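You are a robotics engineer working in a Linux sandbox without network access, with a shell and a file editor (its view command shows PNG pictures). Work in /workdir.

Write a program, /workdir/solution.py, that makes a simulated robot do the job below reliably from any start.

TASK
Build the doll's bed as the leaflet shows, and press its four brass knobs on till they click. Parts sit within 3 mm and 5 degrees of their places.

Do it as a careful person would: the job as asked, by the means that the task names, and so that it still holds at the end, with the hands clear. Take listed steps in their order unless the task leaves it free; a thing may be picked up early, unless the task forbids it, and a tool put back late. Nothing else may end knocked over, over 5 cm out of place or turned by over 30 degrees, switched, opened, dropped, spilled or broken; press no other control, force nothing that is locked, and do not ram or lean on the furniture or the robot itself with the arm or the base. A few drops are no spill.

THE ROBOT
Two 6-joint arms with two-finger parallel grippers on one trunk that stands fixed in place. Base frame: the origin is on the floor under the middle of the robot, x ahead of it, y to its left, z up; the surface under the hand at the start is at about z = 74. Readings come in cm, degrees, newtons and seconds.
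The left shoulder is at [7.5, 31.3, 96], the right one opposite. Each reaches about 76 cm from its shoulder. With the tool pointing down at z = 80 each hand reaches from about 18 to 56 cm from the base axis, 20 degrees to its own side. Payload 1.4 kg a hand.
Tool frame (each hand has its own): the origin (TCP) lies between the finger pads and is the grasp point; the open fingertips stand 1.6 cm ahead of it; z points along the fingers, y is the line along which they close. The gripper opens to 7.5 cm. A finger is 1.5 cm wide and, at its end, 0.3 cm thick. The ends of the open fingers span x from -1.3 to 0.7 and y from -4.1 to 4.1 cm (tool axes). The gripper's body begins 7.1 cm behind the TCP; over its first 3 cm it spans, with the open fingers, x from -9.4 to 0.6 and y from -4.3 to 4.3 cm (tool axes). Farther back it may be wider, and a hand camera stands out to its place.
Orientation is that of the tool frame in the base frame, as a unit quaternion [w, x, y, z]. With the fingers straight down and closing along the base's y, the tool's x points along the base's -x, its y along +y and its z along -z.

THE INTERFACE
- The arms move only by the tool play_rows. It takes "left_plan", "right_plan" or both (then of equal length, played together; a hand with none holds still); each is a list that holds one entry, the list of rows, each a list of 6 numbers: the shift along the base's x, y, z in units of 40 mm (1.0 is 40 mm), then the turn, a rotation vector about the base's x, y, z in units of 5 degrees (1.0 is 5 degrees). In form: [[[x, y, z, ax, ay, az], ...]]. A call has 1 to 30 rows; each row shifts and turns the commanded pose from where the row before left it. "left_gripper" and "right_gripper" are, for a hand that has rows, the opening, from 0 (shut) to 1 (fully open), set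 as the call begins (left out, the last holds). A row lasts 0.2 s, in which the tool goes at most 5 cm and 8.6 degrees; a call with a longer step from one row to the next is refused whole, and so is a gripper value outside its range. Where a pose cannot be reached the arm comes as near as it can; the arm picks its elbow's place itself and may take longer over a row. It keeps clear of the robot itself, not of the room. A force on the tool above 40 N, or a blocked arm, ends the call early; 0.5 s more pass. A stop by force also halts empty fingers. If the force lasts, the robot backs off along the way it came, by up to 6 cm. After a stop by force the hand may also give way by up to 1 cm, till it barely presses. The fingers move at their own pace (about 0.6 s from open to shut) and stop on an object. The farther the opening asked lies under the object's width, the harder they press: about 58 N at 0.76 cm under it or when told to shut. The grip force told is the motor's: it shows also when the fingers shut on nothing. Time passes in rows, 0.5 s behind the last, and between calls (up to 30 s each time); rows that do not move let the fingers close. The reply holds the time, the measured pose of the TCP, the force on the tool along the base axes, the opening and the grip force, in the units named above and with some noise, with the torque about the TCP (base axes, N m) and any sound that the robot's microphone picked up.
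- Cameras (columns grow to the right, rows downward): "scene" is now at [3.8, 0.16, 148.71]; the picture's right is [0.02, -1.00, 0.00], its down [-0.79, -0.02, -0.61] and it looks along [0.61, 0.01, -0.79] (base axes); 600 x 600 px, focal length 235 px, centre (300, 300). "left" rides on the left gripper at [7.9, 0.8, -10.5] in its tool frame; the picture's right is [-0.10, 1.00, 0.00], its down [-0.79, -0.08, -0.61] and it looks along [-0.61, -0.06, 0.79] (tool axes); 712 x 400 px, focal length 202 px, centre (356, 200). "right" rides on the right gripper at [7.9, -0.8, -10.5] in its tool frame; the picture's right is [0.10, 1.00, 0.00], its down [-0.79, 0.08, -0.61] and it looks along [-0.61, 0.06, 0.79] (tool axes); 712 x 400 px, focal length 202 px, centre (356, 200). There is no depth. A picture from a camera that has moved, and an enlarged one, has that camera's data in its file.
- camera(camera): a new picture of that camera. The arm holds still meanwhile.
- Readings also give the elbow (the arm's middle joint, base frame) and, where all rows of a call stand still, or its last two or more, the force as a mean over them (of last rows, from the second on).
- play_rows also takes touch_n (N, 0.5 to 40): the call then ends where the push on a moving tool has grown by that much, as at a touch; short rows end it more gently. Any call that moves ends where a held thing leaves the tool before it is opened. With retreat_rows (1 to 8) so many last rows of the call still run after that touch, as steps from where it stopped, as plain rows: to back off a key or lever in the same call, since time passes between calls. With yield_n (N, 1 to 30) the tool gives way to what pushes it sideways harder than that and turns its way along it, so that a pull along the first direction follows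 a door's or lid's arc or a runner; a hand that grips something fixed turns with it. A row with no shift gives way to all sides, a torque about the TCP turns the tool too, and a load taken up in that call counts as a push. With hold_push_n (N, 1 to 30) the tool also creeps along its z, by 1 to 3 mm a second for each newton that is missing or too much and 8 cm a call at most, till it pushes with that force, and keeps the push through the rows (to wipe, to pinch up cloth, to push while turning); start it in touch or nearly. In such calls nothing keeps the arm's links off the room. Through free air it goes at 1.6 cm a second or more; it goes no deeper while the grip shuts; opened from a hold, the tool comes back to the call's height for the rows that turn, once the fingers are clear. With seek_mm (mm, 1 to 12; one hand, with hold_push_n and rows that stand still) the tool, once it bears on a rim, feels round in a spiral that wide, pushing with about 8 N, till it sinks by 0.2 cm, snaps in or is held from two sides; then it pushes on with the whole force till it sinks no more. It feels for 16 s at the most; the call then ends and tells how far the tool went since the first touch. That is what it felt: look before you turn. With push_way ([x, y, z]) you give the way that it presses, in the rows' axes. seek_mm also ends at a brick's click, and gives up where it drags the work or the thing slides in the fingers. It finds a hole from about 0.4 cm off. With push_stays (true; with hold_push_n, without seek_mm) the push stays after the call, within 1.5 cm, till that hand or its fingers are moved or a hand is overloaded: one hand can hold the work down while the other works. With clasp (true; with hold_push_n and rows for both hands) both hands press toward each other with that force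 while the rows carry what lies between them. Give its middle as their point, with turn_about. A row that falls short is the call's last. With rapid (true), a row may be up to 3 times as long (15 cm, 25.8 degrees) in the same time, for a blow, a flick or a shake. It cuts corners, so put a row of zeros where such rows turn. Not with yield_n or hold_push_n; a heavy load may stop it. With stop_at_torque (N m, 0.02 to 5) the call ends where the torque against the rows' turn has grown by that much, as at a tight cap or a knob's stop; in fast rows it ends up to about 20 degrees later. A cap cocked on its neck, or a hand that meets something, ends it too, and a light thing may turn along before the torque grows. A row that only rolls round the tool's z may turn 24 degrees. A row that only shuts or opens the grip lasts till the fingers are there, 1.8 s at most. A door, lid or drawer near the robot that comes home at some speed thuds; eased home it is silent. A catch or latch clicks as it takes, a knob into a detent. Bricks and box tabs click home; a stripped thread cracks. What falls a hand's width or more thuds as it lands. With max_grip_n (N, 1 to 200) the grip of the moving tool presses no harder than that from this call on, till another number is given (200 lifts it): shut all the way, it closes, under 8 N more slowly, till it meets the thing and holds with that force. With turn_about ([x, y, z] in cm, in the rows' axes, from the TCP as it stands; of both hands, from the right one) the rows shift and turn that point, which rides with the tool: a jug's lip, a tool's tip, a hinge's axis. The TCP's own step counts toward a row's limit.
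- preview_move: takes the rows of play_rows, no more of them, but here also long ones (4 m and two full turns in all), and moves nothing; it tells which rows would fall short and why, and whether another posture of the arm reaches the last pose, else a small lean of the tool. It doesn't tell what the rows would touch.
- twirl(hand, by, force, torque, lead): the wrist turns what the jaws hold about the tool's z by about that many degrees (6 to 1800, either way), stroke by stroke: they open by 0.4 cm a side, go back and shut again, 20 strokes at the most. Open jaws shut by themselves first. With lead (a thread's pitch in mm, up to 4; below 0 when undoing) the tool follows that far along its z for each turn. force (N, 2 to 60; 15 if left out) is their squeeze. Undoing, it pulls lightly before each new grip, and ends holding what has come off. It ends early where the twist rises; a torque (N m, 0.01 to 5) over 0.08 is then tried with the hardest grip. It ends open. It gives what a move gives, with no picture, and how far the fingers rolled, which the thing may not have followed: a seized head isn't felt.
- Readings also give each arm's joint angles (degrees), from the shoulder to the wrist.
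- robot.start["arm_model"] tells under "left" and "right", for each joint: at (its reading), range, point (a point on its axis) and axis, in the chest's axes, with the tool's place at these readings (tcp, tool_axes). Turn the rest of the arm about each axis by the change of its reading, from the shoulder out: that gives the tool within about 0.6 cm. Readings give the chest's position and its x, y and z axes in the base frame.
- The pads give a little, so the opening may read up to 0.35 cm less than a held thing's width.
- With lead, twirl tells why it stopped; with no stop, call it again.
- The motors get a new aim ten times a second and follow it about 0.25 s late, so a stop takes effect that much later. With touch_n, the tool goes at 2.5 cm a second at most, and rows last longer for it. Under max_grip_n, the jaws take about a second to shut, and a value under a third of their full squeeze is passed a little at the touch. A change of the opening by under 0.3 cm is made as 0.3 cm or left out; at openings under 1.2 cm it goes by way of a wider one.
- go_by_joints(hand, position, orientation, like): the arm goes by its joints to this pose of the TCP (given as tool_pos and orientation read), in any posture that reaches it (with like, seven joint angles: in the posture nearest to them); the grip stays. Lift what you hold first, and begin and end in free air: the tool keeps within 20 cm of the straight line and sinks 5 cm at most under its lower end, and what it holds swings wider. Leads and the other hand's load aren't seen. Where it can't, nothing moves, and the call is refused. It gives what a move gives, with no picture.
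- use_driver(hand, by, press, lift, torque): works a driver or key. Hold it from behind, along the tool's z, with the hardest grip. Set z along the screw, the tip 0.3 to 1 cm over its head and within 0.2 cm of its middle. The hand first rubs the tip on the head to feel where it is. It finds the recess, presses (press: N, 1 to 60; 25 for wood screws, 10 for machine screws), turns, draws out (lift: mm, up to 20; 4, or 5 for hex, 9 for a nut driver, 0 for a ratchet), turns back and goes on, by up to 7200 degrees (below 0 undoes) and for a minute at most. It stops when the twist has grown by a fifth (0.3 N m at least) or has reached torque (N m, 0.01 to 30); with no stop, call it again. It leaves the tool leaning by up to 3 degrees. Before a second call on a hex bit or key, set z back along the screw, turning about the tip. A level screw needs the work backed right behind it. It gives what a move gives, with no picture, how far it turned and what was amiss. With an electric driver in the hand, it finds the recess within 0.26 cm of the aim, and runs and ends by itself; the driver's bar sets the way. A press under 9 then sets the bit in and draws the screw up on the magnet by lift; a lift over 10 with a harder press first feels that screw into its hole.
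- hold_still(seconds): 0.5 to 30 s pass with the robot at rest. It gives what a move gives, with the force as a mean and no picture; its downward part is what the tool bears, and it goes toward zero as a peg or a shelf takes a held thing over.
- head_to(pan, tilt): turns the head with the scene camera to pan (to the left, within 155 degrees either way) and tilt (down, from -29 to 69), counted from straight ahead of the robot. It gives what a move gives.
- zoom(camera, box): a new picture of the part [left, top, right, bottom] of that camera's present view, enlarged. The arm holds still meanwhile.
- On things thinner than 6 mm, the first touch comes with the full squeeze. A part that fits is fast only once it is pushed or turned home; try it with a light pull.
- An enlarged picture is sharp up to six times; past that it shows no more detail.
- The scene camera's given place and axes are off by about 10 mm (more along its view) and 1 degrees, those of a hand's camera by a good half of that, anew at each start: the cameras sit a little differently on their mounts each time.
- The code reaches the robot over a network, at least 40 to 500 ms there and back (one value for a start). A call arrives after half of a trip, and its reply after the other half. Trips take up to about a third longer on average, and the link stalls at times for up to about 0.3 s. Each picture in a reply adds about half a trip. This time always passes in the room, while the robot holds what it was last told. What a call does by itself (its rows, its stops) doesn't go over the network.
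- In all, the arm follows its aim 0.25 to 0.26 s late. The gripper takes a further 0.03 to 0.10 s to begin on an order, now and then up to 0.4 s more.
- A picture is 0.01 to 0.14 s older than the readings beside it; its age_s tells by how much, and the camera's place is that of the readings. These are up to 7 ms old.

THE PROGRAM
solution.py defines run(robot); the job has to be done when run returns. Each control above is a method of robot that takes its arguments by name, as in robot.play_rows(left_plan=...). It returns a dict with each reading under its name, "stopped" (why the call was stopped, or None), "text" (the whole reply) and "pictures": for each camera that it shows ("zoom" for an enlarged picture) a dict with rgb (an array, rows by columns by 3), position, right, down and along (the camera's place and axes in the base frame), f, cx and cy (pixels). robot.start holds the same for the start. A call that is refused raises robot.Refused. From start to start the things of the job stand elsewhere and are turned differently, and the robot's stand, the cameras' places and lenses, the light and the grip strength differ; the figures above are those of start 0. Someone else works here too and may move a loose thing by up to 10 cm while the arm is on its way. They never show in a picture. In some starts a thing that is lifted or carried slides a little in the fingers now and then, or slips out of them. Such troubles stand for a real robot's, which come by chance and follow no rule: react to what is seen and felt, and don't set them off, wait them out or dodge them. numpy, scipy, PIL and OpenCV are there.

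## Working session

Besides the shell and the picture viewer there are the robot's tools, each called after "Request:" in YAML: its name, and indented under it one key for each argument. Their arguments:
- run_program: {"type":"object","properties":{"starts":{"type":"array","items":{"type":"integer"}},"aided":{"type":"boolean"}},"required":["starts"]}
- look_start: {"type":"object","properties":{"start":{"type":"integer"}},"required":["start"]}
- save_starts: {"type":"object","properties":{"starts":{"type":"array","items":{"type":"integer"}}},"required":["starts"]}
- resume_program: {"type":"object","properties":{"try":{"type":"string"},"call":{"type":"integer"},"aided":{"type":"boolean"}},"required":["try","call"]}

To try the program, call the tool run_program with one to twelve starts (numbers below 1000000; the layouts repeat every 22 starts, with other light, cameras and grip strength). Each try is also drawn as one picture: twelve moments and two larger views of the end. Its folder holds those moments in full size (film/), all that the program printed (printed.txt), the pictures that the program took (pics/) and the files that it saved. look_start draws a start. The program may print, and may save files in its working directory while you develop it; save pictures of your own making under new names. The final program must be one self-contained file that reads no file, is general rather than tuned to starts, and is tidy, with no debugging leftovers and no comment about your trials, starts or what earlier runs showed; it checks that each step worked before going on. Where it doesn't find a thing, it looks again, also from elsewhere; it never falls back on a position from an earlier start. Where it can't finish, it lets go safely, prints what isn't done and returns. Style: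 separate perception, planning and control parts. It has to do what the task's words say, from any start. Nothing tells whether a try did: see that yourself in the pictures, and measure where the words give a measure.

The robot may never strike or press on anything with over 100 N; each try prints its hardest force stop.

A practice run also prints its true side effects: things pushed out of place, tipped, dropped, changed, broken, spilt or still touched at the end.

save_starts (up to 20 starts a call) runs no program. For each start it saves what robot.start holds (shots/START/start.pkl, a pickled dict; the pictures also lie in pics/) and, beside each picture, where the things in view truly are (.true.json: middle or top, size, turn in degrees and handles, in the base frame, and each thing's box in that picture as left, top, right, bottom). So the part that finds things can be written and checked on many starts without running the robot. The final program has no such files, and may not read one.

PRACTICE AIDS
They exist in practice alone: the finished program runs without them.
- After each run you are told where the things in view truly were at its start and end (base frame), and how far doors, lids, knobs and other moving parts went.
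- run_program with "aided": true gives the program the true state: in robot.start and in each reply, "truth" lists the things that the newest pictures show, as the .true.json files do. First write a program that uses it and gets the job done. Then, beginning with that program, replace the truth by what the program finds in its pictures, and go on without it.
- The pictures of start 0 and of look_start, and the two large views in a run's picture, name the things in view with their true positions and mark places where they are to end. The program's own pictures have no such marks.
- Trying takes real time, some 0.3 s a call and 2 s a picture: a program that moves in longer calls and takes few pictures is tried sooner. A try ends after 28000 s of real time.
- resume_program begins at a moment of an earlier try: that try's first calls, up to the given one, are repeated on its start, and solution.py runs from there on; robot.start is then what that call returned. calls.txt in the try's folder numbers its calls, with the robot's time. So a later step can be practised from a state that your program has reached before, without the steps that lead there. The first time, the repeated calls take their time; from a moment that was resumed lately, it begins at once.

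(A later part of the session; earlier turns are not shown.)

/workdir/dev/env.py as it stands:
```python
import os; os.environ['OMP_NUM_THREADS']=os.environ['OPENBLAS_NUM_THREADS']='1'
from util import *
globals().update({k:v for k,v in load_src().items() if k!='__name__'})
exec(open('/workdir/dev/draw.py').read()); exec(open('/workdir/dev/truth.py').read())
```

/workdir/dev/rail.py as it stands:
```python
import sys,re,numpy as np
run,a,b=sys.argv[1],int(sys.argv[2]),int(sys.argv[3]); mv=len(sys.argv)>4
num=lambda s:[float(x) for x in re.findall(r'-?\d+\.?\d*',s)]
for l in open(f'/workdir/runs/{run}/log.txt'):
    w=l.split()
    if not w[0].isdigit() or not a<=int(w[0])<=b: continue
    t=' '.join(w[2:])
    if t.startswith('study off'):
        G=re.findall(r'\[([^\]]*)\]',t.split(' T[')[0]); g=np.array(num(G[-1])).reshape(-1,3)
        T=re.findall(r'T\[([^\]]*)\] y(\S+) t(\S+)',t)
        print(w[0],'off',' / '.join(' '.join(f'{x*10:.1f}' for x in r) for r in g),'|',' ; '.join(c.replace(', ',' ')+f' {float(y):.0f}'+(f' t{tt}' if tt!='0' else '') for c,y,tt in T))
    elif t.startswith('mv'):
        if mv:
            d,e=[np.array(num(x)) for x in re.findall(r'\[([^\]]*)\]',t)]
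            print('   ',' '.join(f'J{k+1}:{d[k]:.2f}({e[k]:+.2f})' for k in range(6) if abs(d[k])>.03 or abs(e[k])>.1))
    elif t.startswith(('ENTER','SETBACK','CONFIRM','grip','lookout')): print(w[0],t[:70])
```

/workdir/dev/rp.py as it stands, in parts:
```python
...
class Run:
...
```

```bash
cd /workdir && python dev/rail.py 014_start5 201 260 mv | cut -d'|' -f1; python - <<'E'
import sys; sys.path.insert(0,'/workdir/dev')
from rp import *
r=Run('014_start5')
for x in r.R:
    if x['t']=='move' and 206<x['n']<232: print(x['n'],x['q0'].round(1),x['lead'][1].round(2),x['lead'][-1].round(2),x['F'])
E
```

```text
201 off -0.3 -34.2 42.4 / -0.2 -29.3 34.8 
    J1:1.59(+0.07) J2:10.12(-0.79) J3:-17.53(+1.35) J4:7.71(-0.90) J5:-1.78(+0.09) J6:0.59(+0.12)
206 off -1.5 -0.0 34.7 / -1.5 0.1 33.2 
    J2:0.72(-0.22) J3:0.00(+0.11) J4:-0.63(-0.38) J5:0.14(-0.10)
    J1:-0.40(+0.19) J2:0.18(+0.69) J3:0.00(-0.16) J5:-0.58(+0.30) J6:-0.40(-0.01)
    J2:-0.61(-0.67) J3:0.00(+1.61) J4:0.27(-0.26) J6:0.21(+0.00)
    J1:0.00(+0.19) J2:-0.18(+0.28) J3:0.00(+0.41) J4:-0.88(-0.92) J5:-0.13(+0.07)
214 off 0.6 3.7 23.6 / 0.6 2.1 21.7 
    J2:0.21(-0.74) J3:-4.68(+0.70) J4:4.47(-0.81)
    J1:0.35(+0.06) J2:-0.04(+0.19) J3:0.97(+0.82) J4:0.19(+0.14) J5:1.63(-0.19) J6:0.72(-0.08)
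224 off -4.6 -1.8 38.1 / -4.6 -3.3 33.9 
    J1:-0.59(-0.17) J2:1.25(-0.99) J3:-1.73(-0.08) J4:0.30(-0.08) J5:-1.22(+0.07) J6:-0.28(-0.22)
229 off 1.6 0.3 44.3 / 1.6 0.4 40.5 
    J2:1.18(+0.46) J3:0.00(+0.51) J4:-0.59(-0.00) J5:-0.60(+0.11)
    J2:-0.70(+0.67) J3:0.00(-0.49) J4:-0.40(+0.13) J5:-0.19(+0.08) J6:0.11(+0.19)
    J1:0.05(-0.20) J2:0.17(-0.13) J3:0.00(+0.40) J5:0.19(+0.04) J6:-0.29(+0.04)
    J1:0.27(-0.08) J6:0.13(+0.00)
237 off 0.0 0.9 26.8 / 0.0 1.6 27.7 
    J1:0.00(-0.15) J2:0.98(-0.29) J3:0.00(-0.94)
    J2:1.01(-0.12) J3:0.00(-1.03) J4:0.00(+0.29)
    J2:0.89(-0.54) J3:0.00(-0.57)
    J2:1.08(-0.70) J3:0.00(-0.61) J4:0.00(+0.30)
245 off 3.8 4.5 23.9 / 3.8 5.9 20.7 
    J2:-0.73(+0.13) J3:0.00(+0.95) J4:0.00(-0.55)
    J2:-0.88(+0.43) J3:0.00(+0.32) J4:0.00(-0.24)
    J1:0.00(+0.11) J2:-0.85(-0.30) J4:0.00(-0.11)
252 off 5.1 7.4 38.1 / 5.2 8.6 29.9 
252 ENTER False
    J2:0.81(-0.70) J3:0.00(+1.68) J4:1.57(-0.89) J5:-0.14(+0.02) J6:-0.25(+0.06)
    J2:-0.15(+0.27) J4:-0.29(-0.39) J5:-0.10(+0.10) J6:-0.13(-0.03)
    J2:-0.26(+0.33) J3:0.00(-0.17) J4:0.39(+0.09) J5:-0.12(-0.10)
    J1:-0.14(-0.04) J2:-0.23(-0.16) J3:0.00(+1.06) J4:0.00(-0.45)
    J2:-0.39(-0.34) J3:0.00(+0.82) J4:-0.29(-1.15) J5:-0.21(+0.06)
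    J1:-0.17(-0.01) J3:0.00(+0.98) J4:0.47(-0.39) J5:-0.59(+0.05) J6:-0.18(-0.39)
    J2:-0.67(-0.03) J3:0.00(+0.61) J4:-0.32(-0.68) J6:0.35(-0.04)
    J2:-0.29(-0.33) J3:0.00(+1.28) J4:0.23(-0.32) J5:-0.14(-0.07)
207 [-35.6  59.1  42.5  76.4  -0.6  53.3] [0.64 1.9  0.77 1.3  1.2  0.67] [-0.62 -2.09 -1.32 -1.54 -1.37 -0.91] [0.9, -1.0, -0.2]
208 [-35.6  59.6  42.6  75.4  -0.5  53.3] [0.64 2.04 0.78 1.35 1.31 0.72] [-0.61 -2.06 -1.32 -1.36 -1.35 -0.9 ] [5.7, -4.5, 0.5]
209 [-35.8  60.5  42.5  75.5  -0.8  52.9] [0.62 1.65 0.79 1.33 1.26 0.74] [-0.72 -2.19 -1.31 -1.42 -1.5  -0.89] [-2.1, 1.9, -0.7]
210 [-35.8  59.2  44.1  75.5  -0.7  53.1] [0.62 1.76 0.88 1.4  1.26 0.74] [-0.72 -2.05 -1.29 -1.54 -1.5  -0.89] [11.4, -8.2, -0.1]
215 [-35.6  59.3  44.5  73.7  -0.8  53.1] [0.62 1.72 0.91 1.28 1.26 0.74] [-0.7  -2.29 -1.27 -1.56 -1.55 -0.89] [-13.1, 8.1, -4.1]
220 [-35.5  58.8  40.5  77.3  -0.8  53.1] [0.64 1.98 0.88 1.54 1.3  0.79] [-0.67 -2.26 -1.43 -1.5  -1.4  -0.87] [-5.8, 3.4, -2.0]
225 [-35.1  58.9  42.3  77.7   0.6  53.7] [0.62 1.85 0.66 1.41 1.36 0.85] [-0.66 -2.41 -1.43 -1.55 -1.33 -0.85] [4.2, -2.8, 2.3]
230 [-35.9  59.2  40.5  77.9  -0.5  53.2] [0.66 1.96 0.72 1.37 1.34 0.9 ] [-0.55 -2.06 -1.42 -1.53 -1.36 -0.72] [-8.4, 5.7, -4.4]
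231 [-35.9  60.8  41.   77.3  -1.   53.2] [0.66 1.67 0.77 1.35 1.32 0.89] [-0.55 -2.19 -1.38 -1.55 -1.43 -0.73] [1.6, -0.4, -1.4]
```

```bash
cd /workdir && cat dev/fric.py | head -40; sed -n 75,150p src/b_robot.py
```

```text
import sys; sys.path.insert(0,'/workdir/dev')
from env import *
exec(open('/workdir/dev/state.py').read())
np.set_printoptions(precision=2,suppress=True,linewidth=200)
def gather(pat):
    D=[]
    for d in sorted(glob.glob('/workdir/runs/'+pat)):
        if not os.path.exists(d+'/rec.pkl'): continue
        st=pickle.load(open(d+'/start.pkl','rb'))
        for r in records(d):
            if r['t']!='move' or 'prev' not in r: continue
            prev=np.vstack([r['q0'],*r['prev']]) if r['rows']<=3 else np.array(r['prev'])
            last=prev[-1]-prev[0]
            D.append(dict(run=d.split('/')[-1],side=r['side'],n=r['n'],q0=r['q0'],q=r['q'],goal=r['goal'],rows=r['rows'],last=last,lead=r['lead'],L=Linkage(st['arm_model'][r['side']],st['chest position'])))
    return D
def loads(L,q):
    P,A=L.chain(q); J=[]
    pts=[(P[1]+P[2])/2,(P[2]+P[3])/2,P[4],P[5]+A[5]@np.array([0,0,6.])]
    G=np.zeros((6,4))
    for j in range(6):
        ax=A[j][:,L.AXES[j]]
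        for k,(p,first_) in enumerate(zip(pts,(1,2,3,5))):
            if j<=first_: G[j,k]=np.cross(p-P[j],[0,0,-1.])@ax/100
    return G
class Linkage:
    """Kinematics of one arm. Joint angles count from the upright pose, alike for both arms."""

    AXES = (2, 1, 1, 1, 0, 2)
    LINKS = np.array([(2, 0, 0), (0, 0, 26.4), (-6, 0, 24.5), (0, 0, 7.4), (0, 0, 0), (4.4, 0, 16.63)])
    LISTED = [0, 1, 3, 4, 5, 6]
    UPRIGHT = np.array([0, 0, 0, 0, 90, 0])
    STRAIGHTEST_ELBOW = 22.0

    def __init__(self, model, chest):
        self.base = np.r_[model["point"][0][:2], model["point"][1][2]] + np.round(chest, 1)
        mirror = np.sign(model["axis"][0][2])
        self.signs = np.array([mirror, 1, 1, 1, mirror, mirror])
        ends = (np.array(model["range"])[self.LISTED].T - self.UPRIGHT) * self.signs
        self.low, self.high = ends.min(0), ends.max(0)
        self.low[2] = self.STRAIGHTEST_ELBOW

    def from_reading(self, angles):
        return (np.array(angles)[self.LISTED] - self.UPRIGHT) * self.signs

    def chain(self, q):
        """Places of the six joints and the TCP, and the axes of the six links."""
        q = np.asarray(q, float)
        places, axes, R = [np.broadcast_to(self.base, q.shape[:-1] + (3,))], [], np.eye(3)
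        for j in range(6):
            R = R @ spin(self.AXES[j], q[..., j])
            axes.append(R)
            places.append(places[-1] + R @ self.LINKS[j])
        return places, axes

    def pose(self, q):
        places, axes = self.chain(q)
        return Pose(places[-1], axes[-1])

    def jacobian(self, q):
        """Shift (cm) and turn (radians) of the tool for a degree of each joint."""
        places, axes = self.chain(q)
        ways = np.array([R[:, k] for R, k in zip(axes, self.AXES)])
        return np.radians(np.c_[cross(ways, places[-1] - np.array(places[:-1])), ways].T)

    def levers(self, q):
        """How much the hand's weight bears on the four middle joints, about 1 for a usual load."""
        places, axes = self.chain(q)
        weight = (places[4] + places[6]) / 2
        return np.stack([cross(weight - places[j], -EZ + 0 * weight)[..., None, :]
                         @ axes[j][..., self.AXES[j], None] / reach
                         for j, reach in ((1, 30), (2, 30), (3, 15), (4, 15))], -1)[..., 0, 0, :]

    def solve(self, p, R):
        """Joint angles, elbow up, for one tool pose or many; NaN where it is too far."""
        wrist = p - R @ self.LINKS[5] - self.base
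        heading = np.degrees(np.arctan2(wrist[..., 1], wrist[..., 0]))
        R = spin(2, -heading) @ R
        side = -np.arcsin(np.clip(R[..., 1, 2], -1, 1))
        roll = np.arctan2(R[..., 1, 0], R[..., 1, 1])
        pitch = (np.arctan2(R[..., 0, 2], R[..., 2, 2]) + 1) % (2 * np.pi) - 1
        out = np.hypot(wrist[..., 0], wrist[..., 1]) - self.LINKS[0, 0] - self.LINKS[3, 2] * np.sin(pitch)
        up = wrist[..., 2] - self.LINKS[3, 2] * np.cos(pitch)
        upper, fore = norm(self.LINKS[1]), norm(self.LINKS[2])
        cosine = (out ** 2 + up ** 2 - upper ** 2 - fore ** 2) / (2 * upper * fore)
        bend = np.arccos(np.where(np.abs(cosine) <= 1, cosine, np.nan))
        shoulder = np.arctan2(out, up) - np.arctan2(fore * np.sin(bend), upper + fore * np.cos(bend))
        elbow = bend - np.arctan2(self.LINKS[2, 0], self.LINKS[2, 2])
        rest = np.degrees([shoulder, elbow, pitch - shoulder - elbow, side, roll])
        return np.stack([heading, *rest], -1)

    def room(self, q):
        """Degrees left to the nearest joint limit."""
        return np.nan_to_num(np.minimum(q - self.low, self.high - q), nan=-99).min(-1)


class Calibration:
    """Tracks how far an arm truly stands from its readings, as a Kalman filter.

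    The state holds six joint offsets, the sag of four joints under the arm's weight, a shift of
    the base, and six joint errors that hold only near the pose of the last look.
```

```bash
cd /workdir && wc -l src/*.py && ls dev runs | head -120
```

```text
   263 src/a_geometry.py
   111 src/b_models.py
   213 src/b_robot.py
   299 src/c_fit.py
   265 src/d_find.py
   272 src/e_world.py
   213 src/f_grasps.py
   400 src/g_plan.py
   151 src/h_drive.py
   348 src/i_hand.py
   197 src/j_job.py
  2732 total
dev:
b.sh
base.py
build.sh
cfg.json
draw.py
dry.py
dryall.sh
env.py
ev.sh
fric.py
harness.py
kin.py
layouts.json
mock.py
mont.py
param.py
rail.py
rp.py
seg.sh
shape.py
state.py
surv.py
svy.py
truth.py
util.py
why.py
x_press.py

runs:
002_start0
003_start17
004_start0
005_start0
006_start0
007_start1
007_start12
007_start17
007_start18
008_start1
008_start17
009_start0
009_start1
009_start2
009_start3
009_start4
009_start5
009_start6
009_start7
009_start8
009_start9
010_start0
011_start1
011_start10
011_start12
011_start14
011_start17
011_start2
011_start3
011_start4
011_start5
011_start6
011_start7
011_start8
012_start0
012_start1
012_start12
012_start14
012_start17
012_start2
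012_start3
012_start4
012_start5
012_start7
012_start8
012_start9
013_start0
013_start1
013_start2
013_start3
013_start4
013_start7
013_start8
013_start9
014_start10
014_start11
014_start13
014_start19
014_start22
014_start24
014_start25
014_start31
014_start4
014_start5
014_start7
014_start8
```

```bash
cd /workdir && cat src/a_geometry.py src/b_models.py
```

```text
"""Builds the doll's bed: two ends, two rails, five slats, two heart panels, four knobs.

Lengths are in cm and angles in degrees unless a name says otherwise.
Sections: geometry, models, perception, planning, control, the job.
"""
import collections
import itertools

import cv2
import numpy as np
from scipy import ndimage, sparse
from scipy.spatial import ConvexHull
from scipy.spatial.transform import Rotation

cv2.setNumThreads(1)

# ======================================================================================
# Geometry
# ======================================================================================

EX, EY, EZ = np.eye(3)


def unit(v):
    v = np.asarray(v, float)
    return v / np.maximum(np.linalg.norm(v, axis=-1, keepdims=True), 1e-12)


def norm(v):
    return float(np.linalg.norm(v))


def cross(a, b):
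    return a[..., [1, 2, 0]] * b[..., [2, 0, 1]] - a[..., [2, 0, 1]] * b[..., [1, 2, 0]]


def rot(axis, degrees):
    """Rotation matrix about a unit axis."""
    x, y, z = axis
    c, s = np.cos(np.radians(degrees)), np.sin(np.radians(degrees))
    k = 1 - c
    return np.array([[c + x * x * k, x * y * k - z * s, x * z * k + y * s],
                     [y * x * k + z * s, c + y * y * k, y * z * k - x * s],
                     [z * x * k - y * s, z * y * k + x * s, c + z * z * k]])


def rot_vec(radians):
    return rot(unit(radians), np.degrees(norm(radians)))


def swing(a, b):
    """The least rotation that takes one unit vector to another."""
    axis = cross(a, b)
    return rot(unit(axis), np.degrees(np.arctan2(norm(axis), a @ b)))


def turn_of(matrix):
    """Rotation vector (radians) of a rotation matrix."""
    return Rotation.from_matrix(matrix).as_rotvec()


def first(pair):
    return pair[0]


def wrap(degrees, period=360.0):
    return (degrees + period / 2) % period - period / 2


class Pose:
    """A rigid transform; `a @ b` chains two, calling one maps points."""

    def __init__(self, p=(0, 0, 0), R=None):
        self.p = np.array(p, float)
        self.R = np.eye(3) if R is None else np.array(R, float)

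    def __matmul__(self, other):
        return Pose(self.p + self.R @ other.p, self.R @ other.R)

    def __call__(self, points):
        return np.asarray(points, float) @ self.R.T + self.p

    @property
    def inv(self):
        return Pose(-self.R.T @ self.p, self.R.T)

    @property
    def yaw(self):
        return float(np.degrees(np.arctan2(self.R[1, 0], self.R[0, 0])))

    @property
    def tilt(self):
        return float(np.degrees(np.arccos(np.clip(self.R[2, 2], -1, 1))))

    def shifted(self, shift):
        return Pose(self.p + shift, self.R)

    def turned(self, R, about):
        return Pose(about + R @ (self.p - about), R @ self.R)

    def twist_to(self, other):
        """Shift and turn (radians) that lead to another pose."""
        return np.r_[other.p - self.p, turn_of(other.R @ self.R.T)]

    def gap_to(self, other):
        """Distance and angle to another pose."""
        twist = self.twist_to(other)
        return norm(twist[:3]), float(np.degrees(norm(twist[3:])))

    def toward(self, other, share):
        R = rot_vec(share * turn_of(other.R @ self.R.T)) @ self.R
        return Pose(self.p + share * (other.p - self.p), R)


def flat_pose(x, y, z, yaw):
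    return Pose((x, y, z), rot(EZ, yaw))


def box(x0, x1, y0, y1, z0, z1):
    return np.array(list(itertools.product((x0, x1), (y0, y1), (z0, z1))), float)


def prism(outline, axis, low, high):
    """Corners of a convex outline drawn out along one axis."""
    outline = np.array(outline, float)
    return np.vstack([np.insert(outline, axis, level, axis=1) for level in (low, high)])


def lathe(profile, sides=24):
    """Corners of a convex (radius, height) profile turned about z."""
    angle = np.arange(sides) * 2 * np.pi / sides
    return np.array([(r * np.cos(a), r * np.sin(a), z) for r, z in profile for a in angle])


def mirrored(pieces, axis=0):
    sign = np.where(np.arange(3) == axis, -1, 1)
    return list(pieces) + [piece * sign for piece in pieces]


class Solid:
    """A union of convex pieces, with points along those edges that a camera can see.

    `lines` are edges drawn on its faces, `bulk` a few boxes that enclose it, and `veil` is
    the margin within which it counts as hiding what lies behind it.
    """

    def __init__(self, pieces, lines=(), bulk=None, spacing=0.08, sharp=30.0, veil=0.0):
        self.pieces, self.veil = pieces, veil
        self.corners = np.vstack(pieces)
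        self.low, self.high = self.corners.min(0), self.corners.max(0)
        self.centre = (self.low + self.high) / 2
        self.radius = norm(self.high - self.low) / 2
        self.bulk = np.array([(b.min(0), b.max(0)) for b in bulk or [self.corners]])
        self.balls = np.vstack([self._fill(low, high) for low, high in self.bulk])
        hulls = [ConvexHull(piece) for piece in pieces]
        planes = [np.unique(hull.equations.round(6) + 0.0, axis=0) for hull in hulls]
        self.planes = np.vstack(planes)
        self.first_plane = np.cumsum([0] + [len(p) for p in planes[:-1]])
        rows = [row for hull in hulls for row in self._hull_edges(hull, spacing)]
        edges = self._creases(np.vstack(rows))
        drawn = [self._sample(np.array(a), np.array(b), np.array(n), np.array(n), spacing)
                 for a, b, n in lines]
        edges = np.vstack([edges] + drawn)
        self.points, self.tangents, self.normals_a, self.normals_b = np.split(edges, 4, axis=1)
        bend = np.sum(self.normals_a * self.normals_b, 1)
        self.sharp = (bend < np.cos(np.radians(sharp))) | (bend > 0.99999)
        foot = self.points - np.sum(self.points * self.tangents, 1)[:, None] * self.tangents
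        lines = np.c_[foot + 0.0013, np.abs(self.tangents)].round(2)
        self.lines = np.unique(lines, axis=0, return_inverse=True)[1].ravel()

    @staticmethod
    def _fill(low, high):
        """Balls (x, y, z, radius) that roughly fill a box."""
        radius = max((high - low).min() / 2, 0.6, (high - low).max() / 30)
        counts = np.maximum(np.round((high - low) / (2 * radius)), 1).astype(int)
        steps = [low[a] + (np.arange(counts[a]) + 0.5) / counts[a] * (high - low)[a] for a in range(3)]
        return np.array([(*point, radius) for point in itertools.product(*steps)])

    @staticmethod
    def _sample(a, b, normal_a, normal_b, spacing):
        count = max(1, int(round(norm(b - a) / spacing)))
        points = a + (np.arange(count)[:, None] + 0.5) / count * (b - a)
        return np.c_[points, np.tile(np.r_[unit(b - a), normal_a, normal_b], (count, 1))]

    def _hull_edges(self, hull, spacing):
        normals = hull.equations[:, :3]
        for i, neighbours in enumerate(hull.neighbors):
            for k, j in enumerate(neighbours):
                if j > i and normals[i] @ normals[j] < 0.9995:
                    a, b = hull.points[np.delete(hull.simplices[i], k)]
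                    yield self._sample(a, b, normals[i], normals[j], spacing)

    def _creases(self, edges):
        """Drops the seams between pieces; inner corners count as lines on a face."""
        points, tangents, first, second = np.split(edges, 4, axis=1)
        angle = (np.arange(24) + 0.37) * np.pi / 12
        ring = (np.cos(angle)[:, None, None] * first
                + np.sin(angle)[:, None, None] * cross(tangents, first))
        inside = np.array([self.depth(points + 0.02 * way) > 0 for way in ring])
        own = (np.sum(ring * first, 2) < 0) & (np.sum(ring * second, 2) < 0)
        filled = inside.sum(0)
        alone = filled == own.sum(0)
        keep = alone | ((np.abs(filled - 12) > 1) & (filled < 22))
        outward = unit(np.sum(ring * ~inside[..., None], 0))
        edges = np.c_[points, tangents, np.where(alone[:, None], first, outward),
                      np.where(alone[:, None], second, outward)]
        return edges[keep]

    def box(self, margin=0.0):
        return box(*np.c_[self.low - margin, self.high + margin].ravel())

    def depth(self, points):
        """How deep points lie in the solid; below zero outside."""
        height = points @ self.planes[:, :3].T + self.planes[:, 3]
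        return -np.maximum.reduceat(height, self.first_plane, axis=1).min(1)

    def hides(self, points, eye, grow=-0.015):
        """Whether the solid, grown by a margin, lies between the eye and each point."""
        rays = eye - points
        offset = self.centre - points
        share = np.clip(np.sum(offset * rays, 1) / np.sum(rays * rays, 1), 0, 1)
        near = np.linalg.norm(offset - share[:, None] * rays, axis=1) < self.radius + abs(grow)
        hidden = np.zeros(len(points), bool)
        if near.any():
            height = points[near] @ self.planes[:, :3].T + self.planes[:, 3] - grow
            slope = rays[near] @ self.planes[:, :3].T
            slope = np.where(np.abs(slope) < 1e-9, 1e-9, slope)
            meets = -height / slope
            enter = np.maximum.reduceat(np.where(slope < 0, meets, 0), self.first_plane, axis=1)
            leave = np.minimum.reduceat(np.where(slope > 0, meets, 1), self.first_plane, axis=1)
            hidden[near] = (np.maximum(enter, 0) < np.minimum(leave, 1)).any(1)
        return hidden


class Frame:
    """A pose that may ride on another frame; a frame with a solid is a body."""

    def __init__(self, local, parent=None, solid=None):
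        self.local, self.parent, self.solid = local, parent, solid

    @property
    def pose(self):
        return self.local if self.parent is None else self.parent.pose @ self.local

    def place(self, pose, parent=None):
        self.parent = parent
        self.local = pose if parent is None else parent.pose.inv @ pose

    def rides_on(self, frame):
        return self is frame or (self.parent is not None and self.parent.rides_on(frame))


def box_gaps(points, bodies):
    """Distance from each point to the nearest of the boxes that enclose these bodies."""
    flat = np.reshape(points, (-1, 3)).astype(np.float32)
    gaps = np.full(len(flat), 50.0, np.float32)
    for body in bodies:
        pose = body.pose
        local = (flat - pose.p.astype(np.float32)) @ pose.R.astype(np.float32)
        for low, high in body.solid.bulk.astype(np.float32):
            outside = np.maximum(np.maximum(low - local, local - high), 0)
            np.minimum(gaps, np.einsum("na,na->n", outside, outside) ** 0.5, out=gaps)
    return gaps.reshape(np.shape(points)[:-1])


# ======================================================================================
# Models of the parts (x along a part, z up, origin under its middle) and of the bed
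# ======================================================================================

BOARD_HALF, BOARD_THICK, BOARD_RIM = np.array([18.0, 44.0]), 0.9, 0.4
END_SPACING, RAIL_X, RAIL_Z = 27.0, 5.8, 4.43
BAR_BOTTOM, NOTCH_FLOOR, BAR_TOP, PANEL_Z = 3.38, 5.85, 7.35, 7.45
SLAT_PITCH, SLAT_Z = 4.8, 6.28
PEG_X, PEG_HEIGHT, KNOB_MIDDLE = 8.55, 0.7, 1.7
KNOB_BULK = np.array([0, 0, -0.3])
HOLDER_FLOOR, ARCH_HALF = 0.6, 6.7
POST_TOP = {"tall": 16.56, "short": 12.56}
PANELS = {"tall panel": (8.9, 11.1, 3.95), "short panel": (4.9, 6.08, 1.45)}  # shoulder, top, heart's tip


def ring(radius, z, normal, sides=16):
    points = lathe([(radius, z)], sides)
    return [(points[k - 1], points[k], normal) for k in range(sides)]


def end_solid(top):
    notch_in, notch_out = RAIL_X - 0.68, RAIL_X + 0.68
    half = [box(8.0, 9.6, -1.1, 1.1, 1.0, top),
            box(7.4, 8.0, 0.37, 1.1, 1.0, top),
            box(7.4, 8.0, -1.1, -0.37, 1.0, top),
            box(7.4, 8.0, -0.37, 0.37, 1.0, PANEL_Z),
            prism([(-2.6, 0), (2.6, 0), (2.6, 0.45), (1.1, 1), (-1.1, 1), (-2.6, 0.45)], 0, 7.4, 9.6),
            prism([(notch_out, NOTCH_FLOOR), (7.4, NOTCH_FLOOR), (7.4, BAR_TOP), (notch_out + 0.15, BAR_TOP),
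                   (notch_out, BAR_TOP - 0.15)], 1, -0.6, 0.6),
            lathe([(0.3, top), (0.3, top + 0.55), (0.19, top + PEG_HEIGHT)], 16) + (PEG_X, 0, 0)]
    side = [(notch_in, NOTCH_FLOOR), (notch_in, BAR_TOP - 0.15), (notch_in - 0.15, BAR_TOP)]
    bar = [box(-7.4, 7.4, -0.6, 0.6, BAR_BOTTOM, NOTCH_FLOOR),
           prism(side + [(-x, z) for x, z in side], 1, -0.6, 0.6)]
    bulk = mirrored([box(7.4, 9.6, -1.1, 1.1, 0, top), half[4], half[6]])
    return Solid(mirrored(half) + bar, bulk=bulk + [box(-7.4, 7.4, -0.6, 0.6, BAR_BOTTOM, BAR_TOP)])


def rail_solid():
    def tooth(x0, x1, bevel):
        return prism([(x0, 2.4), (x1, 2.4), (x1, 2.85), (x1 - bevel, 3), (x0 + 0.15, 3), (x0, 2.85)],
                     1, -0.6, 0.6)

    half = [box(14.18, 15.2, -0.6, 0.6, 0, 1.5), tooth(1.07, SLAT_PITCH - 1.07, 0.15),
            tooth(SLAT_PITCH + 1.07, 2 * SLAT_PITCH - 1.07, 0.15), tooth(2 * SLAT_PITCH + 1.07, 15.2, 0)]
    return Solid(mirrored(half) + [box(-12.82, 12.82, -0.6, 0.6, 0, 1.5),
                                   box(-15.2, 15.2, -0.6, 0.6, 1.5, 2.4)])


def slat_solid():
    boss = [(-4.92, 0), (4.92, 0), (5.12, 0.3), (5.12, 0.6), (-5.12, 0.6), (-5.12, 0.3)]
    return Solid([box(-7, 7, -1, 1, 0.6, 1.5), prism(boss, 1, -1, 1)])


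def panel_solid(shoulder, top, heart_tip):
    arch = [(ARCH_HALF * np.cos(a), shoulder + (top - shoulder) * np.sin(a))
            for a in np.linspace(0, np.pi, 17)]
    plate = [(-7.7, 0), (7.7, 0), (7.9, 0.25), (7.9, shoulder), (-7.9, shoulder), (-7.9, 0.25)]
    lobe = [(0, 0)] + [(0.72 + 0.85 * np.cos(a), 2.13 + 0.85 * np.sin(a))
                       for a in np.radians(np.linspace(-41, 148, 9))]
    heart = [((sx * a[0], 0.302 * sy, heart_tip + a[1]), (sx * b[0], 0.302 * sy, heart_tip + b[1]),
              (0, sy, 0)) for a, b in zip(lobe, lobe[1:]) for sx in (-1, 1) for sy in (-1, 1)]
    pieces = [prism(plate, 1, -0.3, 0.3), prism(arch, 1, -0.3, 0.3)]
    return Solid(pieces, heart, bulk=pieces)


def knob_solid():
    """The knob has its origin in the middle of the ball and its hole toward -z."""
    base = [(0.9, 0), (0.9, 0.45), (0.7, 0.75)]
    ball = [(0.7, 0.75), (1.1, 1.35), (1.1, 2.1), (0.7, 2.68), (0.35, 2.8)]
    return Solid([lathe(profile, 32) - (0, 0, KNOB_MIDDLE) for profile in (base, ball)],
                 ring(0.33, -KNOB_MIDDLE, -EZ) + ring(0.705, 2.685 - KNOB_MIDDLE, EZ), sharp=60)


def board_solid():
    """The board has its origin in the middle of the felt."""
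    (x, y), (a, b) = BOARD_HALF, BOARD_HALF - BOARD_RIM
    felt = [(-a, -b, 0), (a, -b, 0), (a, b, 0), (-a, b, 0)]
    return Solid([box(-x, x, -y, y, -BOARD_THICK, 0)],
                 [(felt[k - 1], felt[k], (0, 0, 1)) for k in range(4)], spacing=0.25)


def holder_solid():
    return Solid(mirrored([box(-5, 5, 2.9, 4.5, 0.6, 2.8)], 1)
                 + [box(-5, 5, -2.1, 2.1, 0.6, 2.8), box(-5, 5, -4.5, 4.5, 0, 0.6)])


SOLIDS = {"tall end": end_solid(POST_TOP["tall"]), "short end": end_solid(POST_TOP["short"]),
          "rail": rail_solid(), "slat": slat_solid(), "knob": knob_solid(),
          **{kind: panel_solid(*heights) for kind, heights in PANELS.items()},
          "holder": holder_solid(), "board": board_solid(),
          "felt": Solid([prism(box(-1, 1, -1, 1, 0, 0)[::2, :2] * (BOARD_HALF - BOARD_RIM), 2, -0.05, 0)],
                        spacing=0.25)}

COUNTS = {"tall end": 1, "short end": 1, "tall panel": 1, "short panel": 1, "slat": 5, "rail": 2, "knob": 4}

# The ways in which a part can lie, as turns about its own x axis, the usual one first.
ROLLS = {"end": (0, 90), "panel": (0, 90), "slat": (0, 90, -90, 180), "rail": (0, 90, -90),
         "knob": (90, 0, 162), "holder": (0,)}


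def family(kind):
    return kind.split()[-1]


def resting(kind, R, x, y, floor):
    """The pose in which a part with these axes rests on a floor, its middle over (x, y)."""
    solid = SOLIDS[kind]
    middle = R @ solid.centre
    return Pose((x - middle[0], y - middle[1], floor - (solid.corners @ R[2]).min()), R)
```

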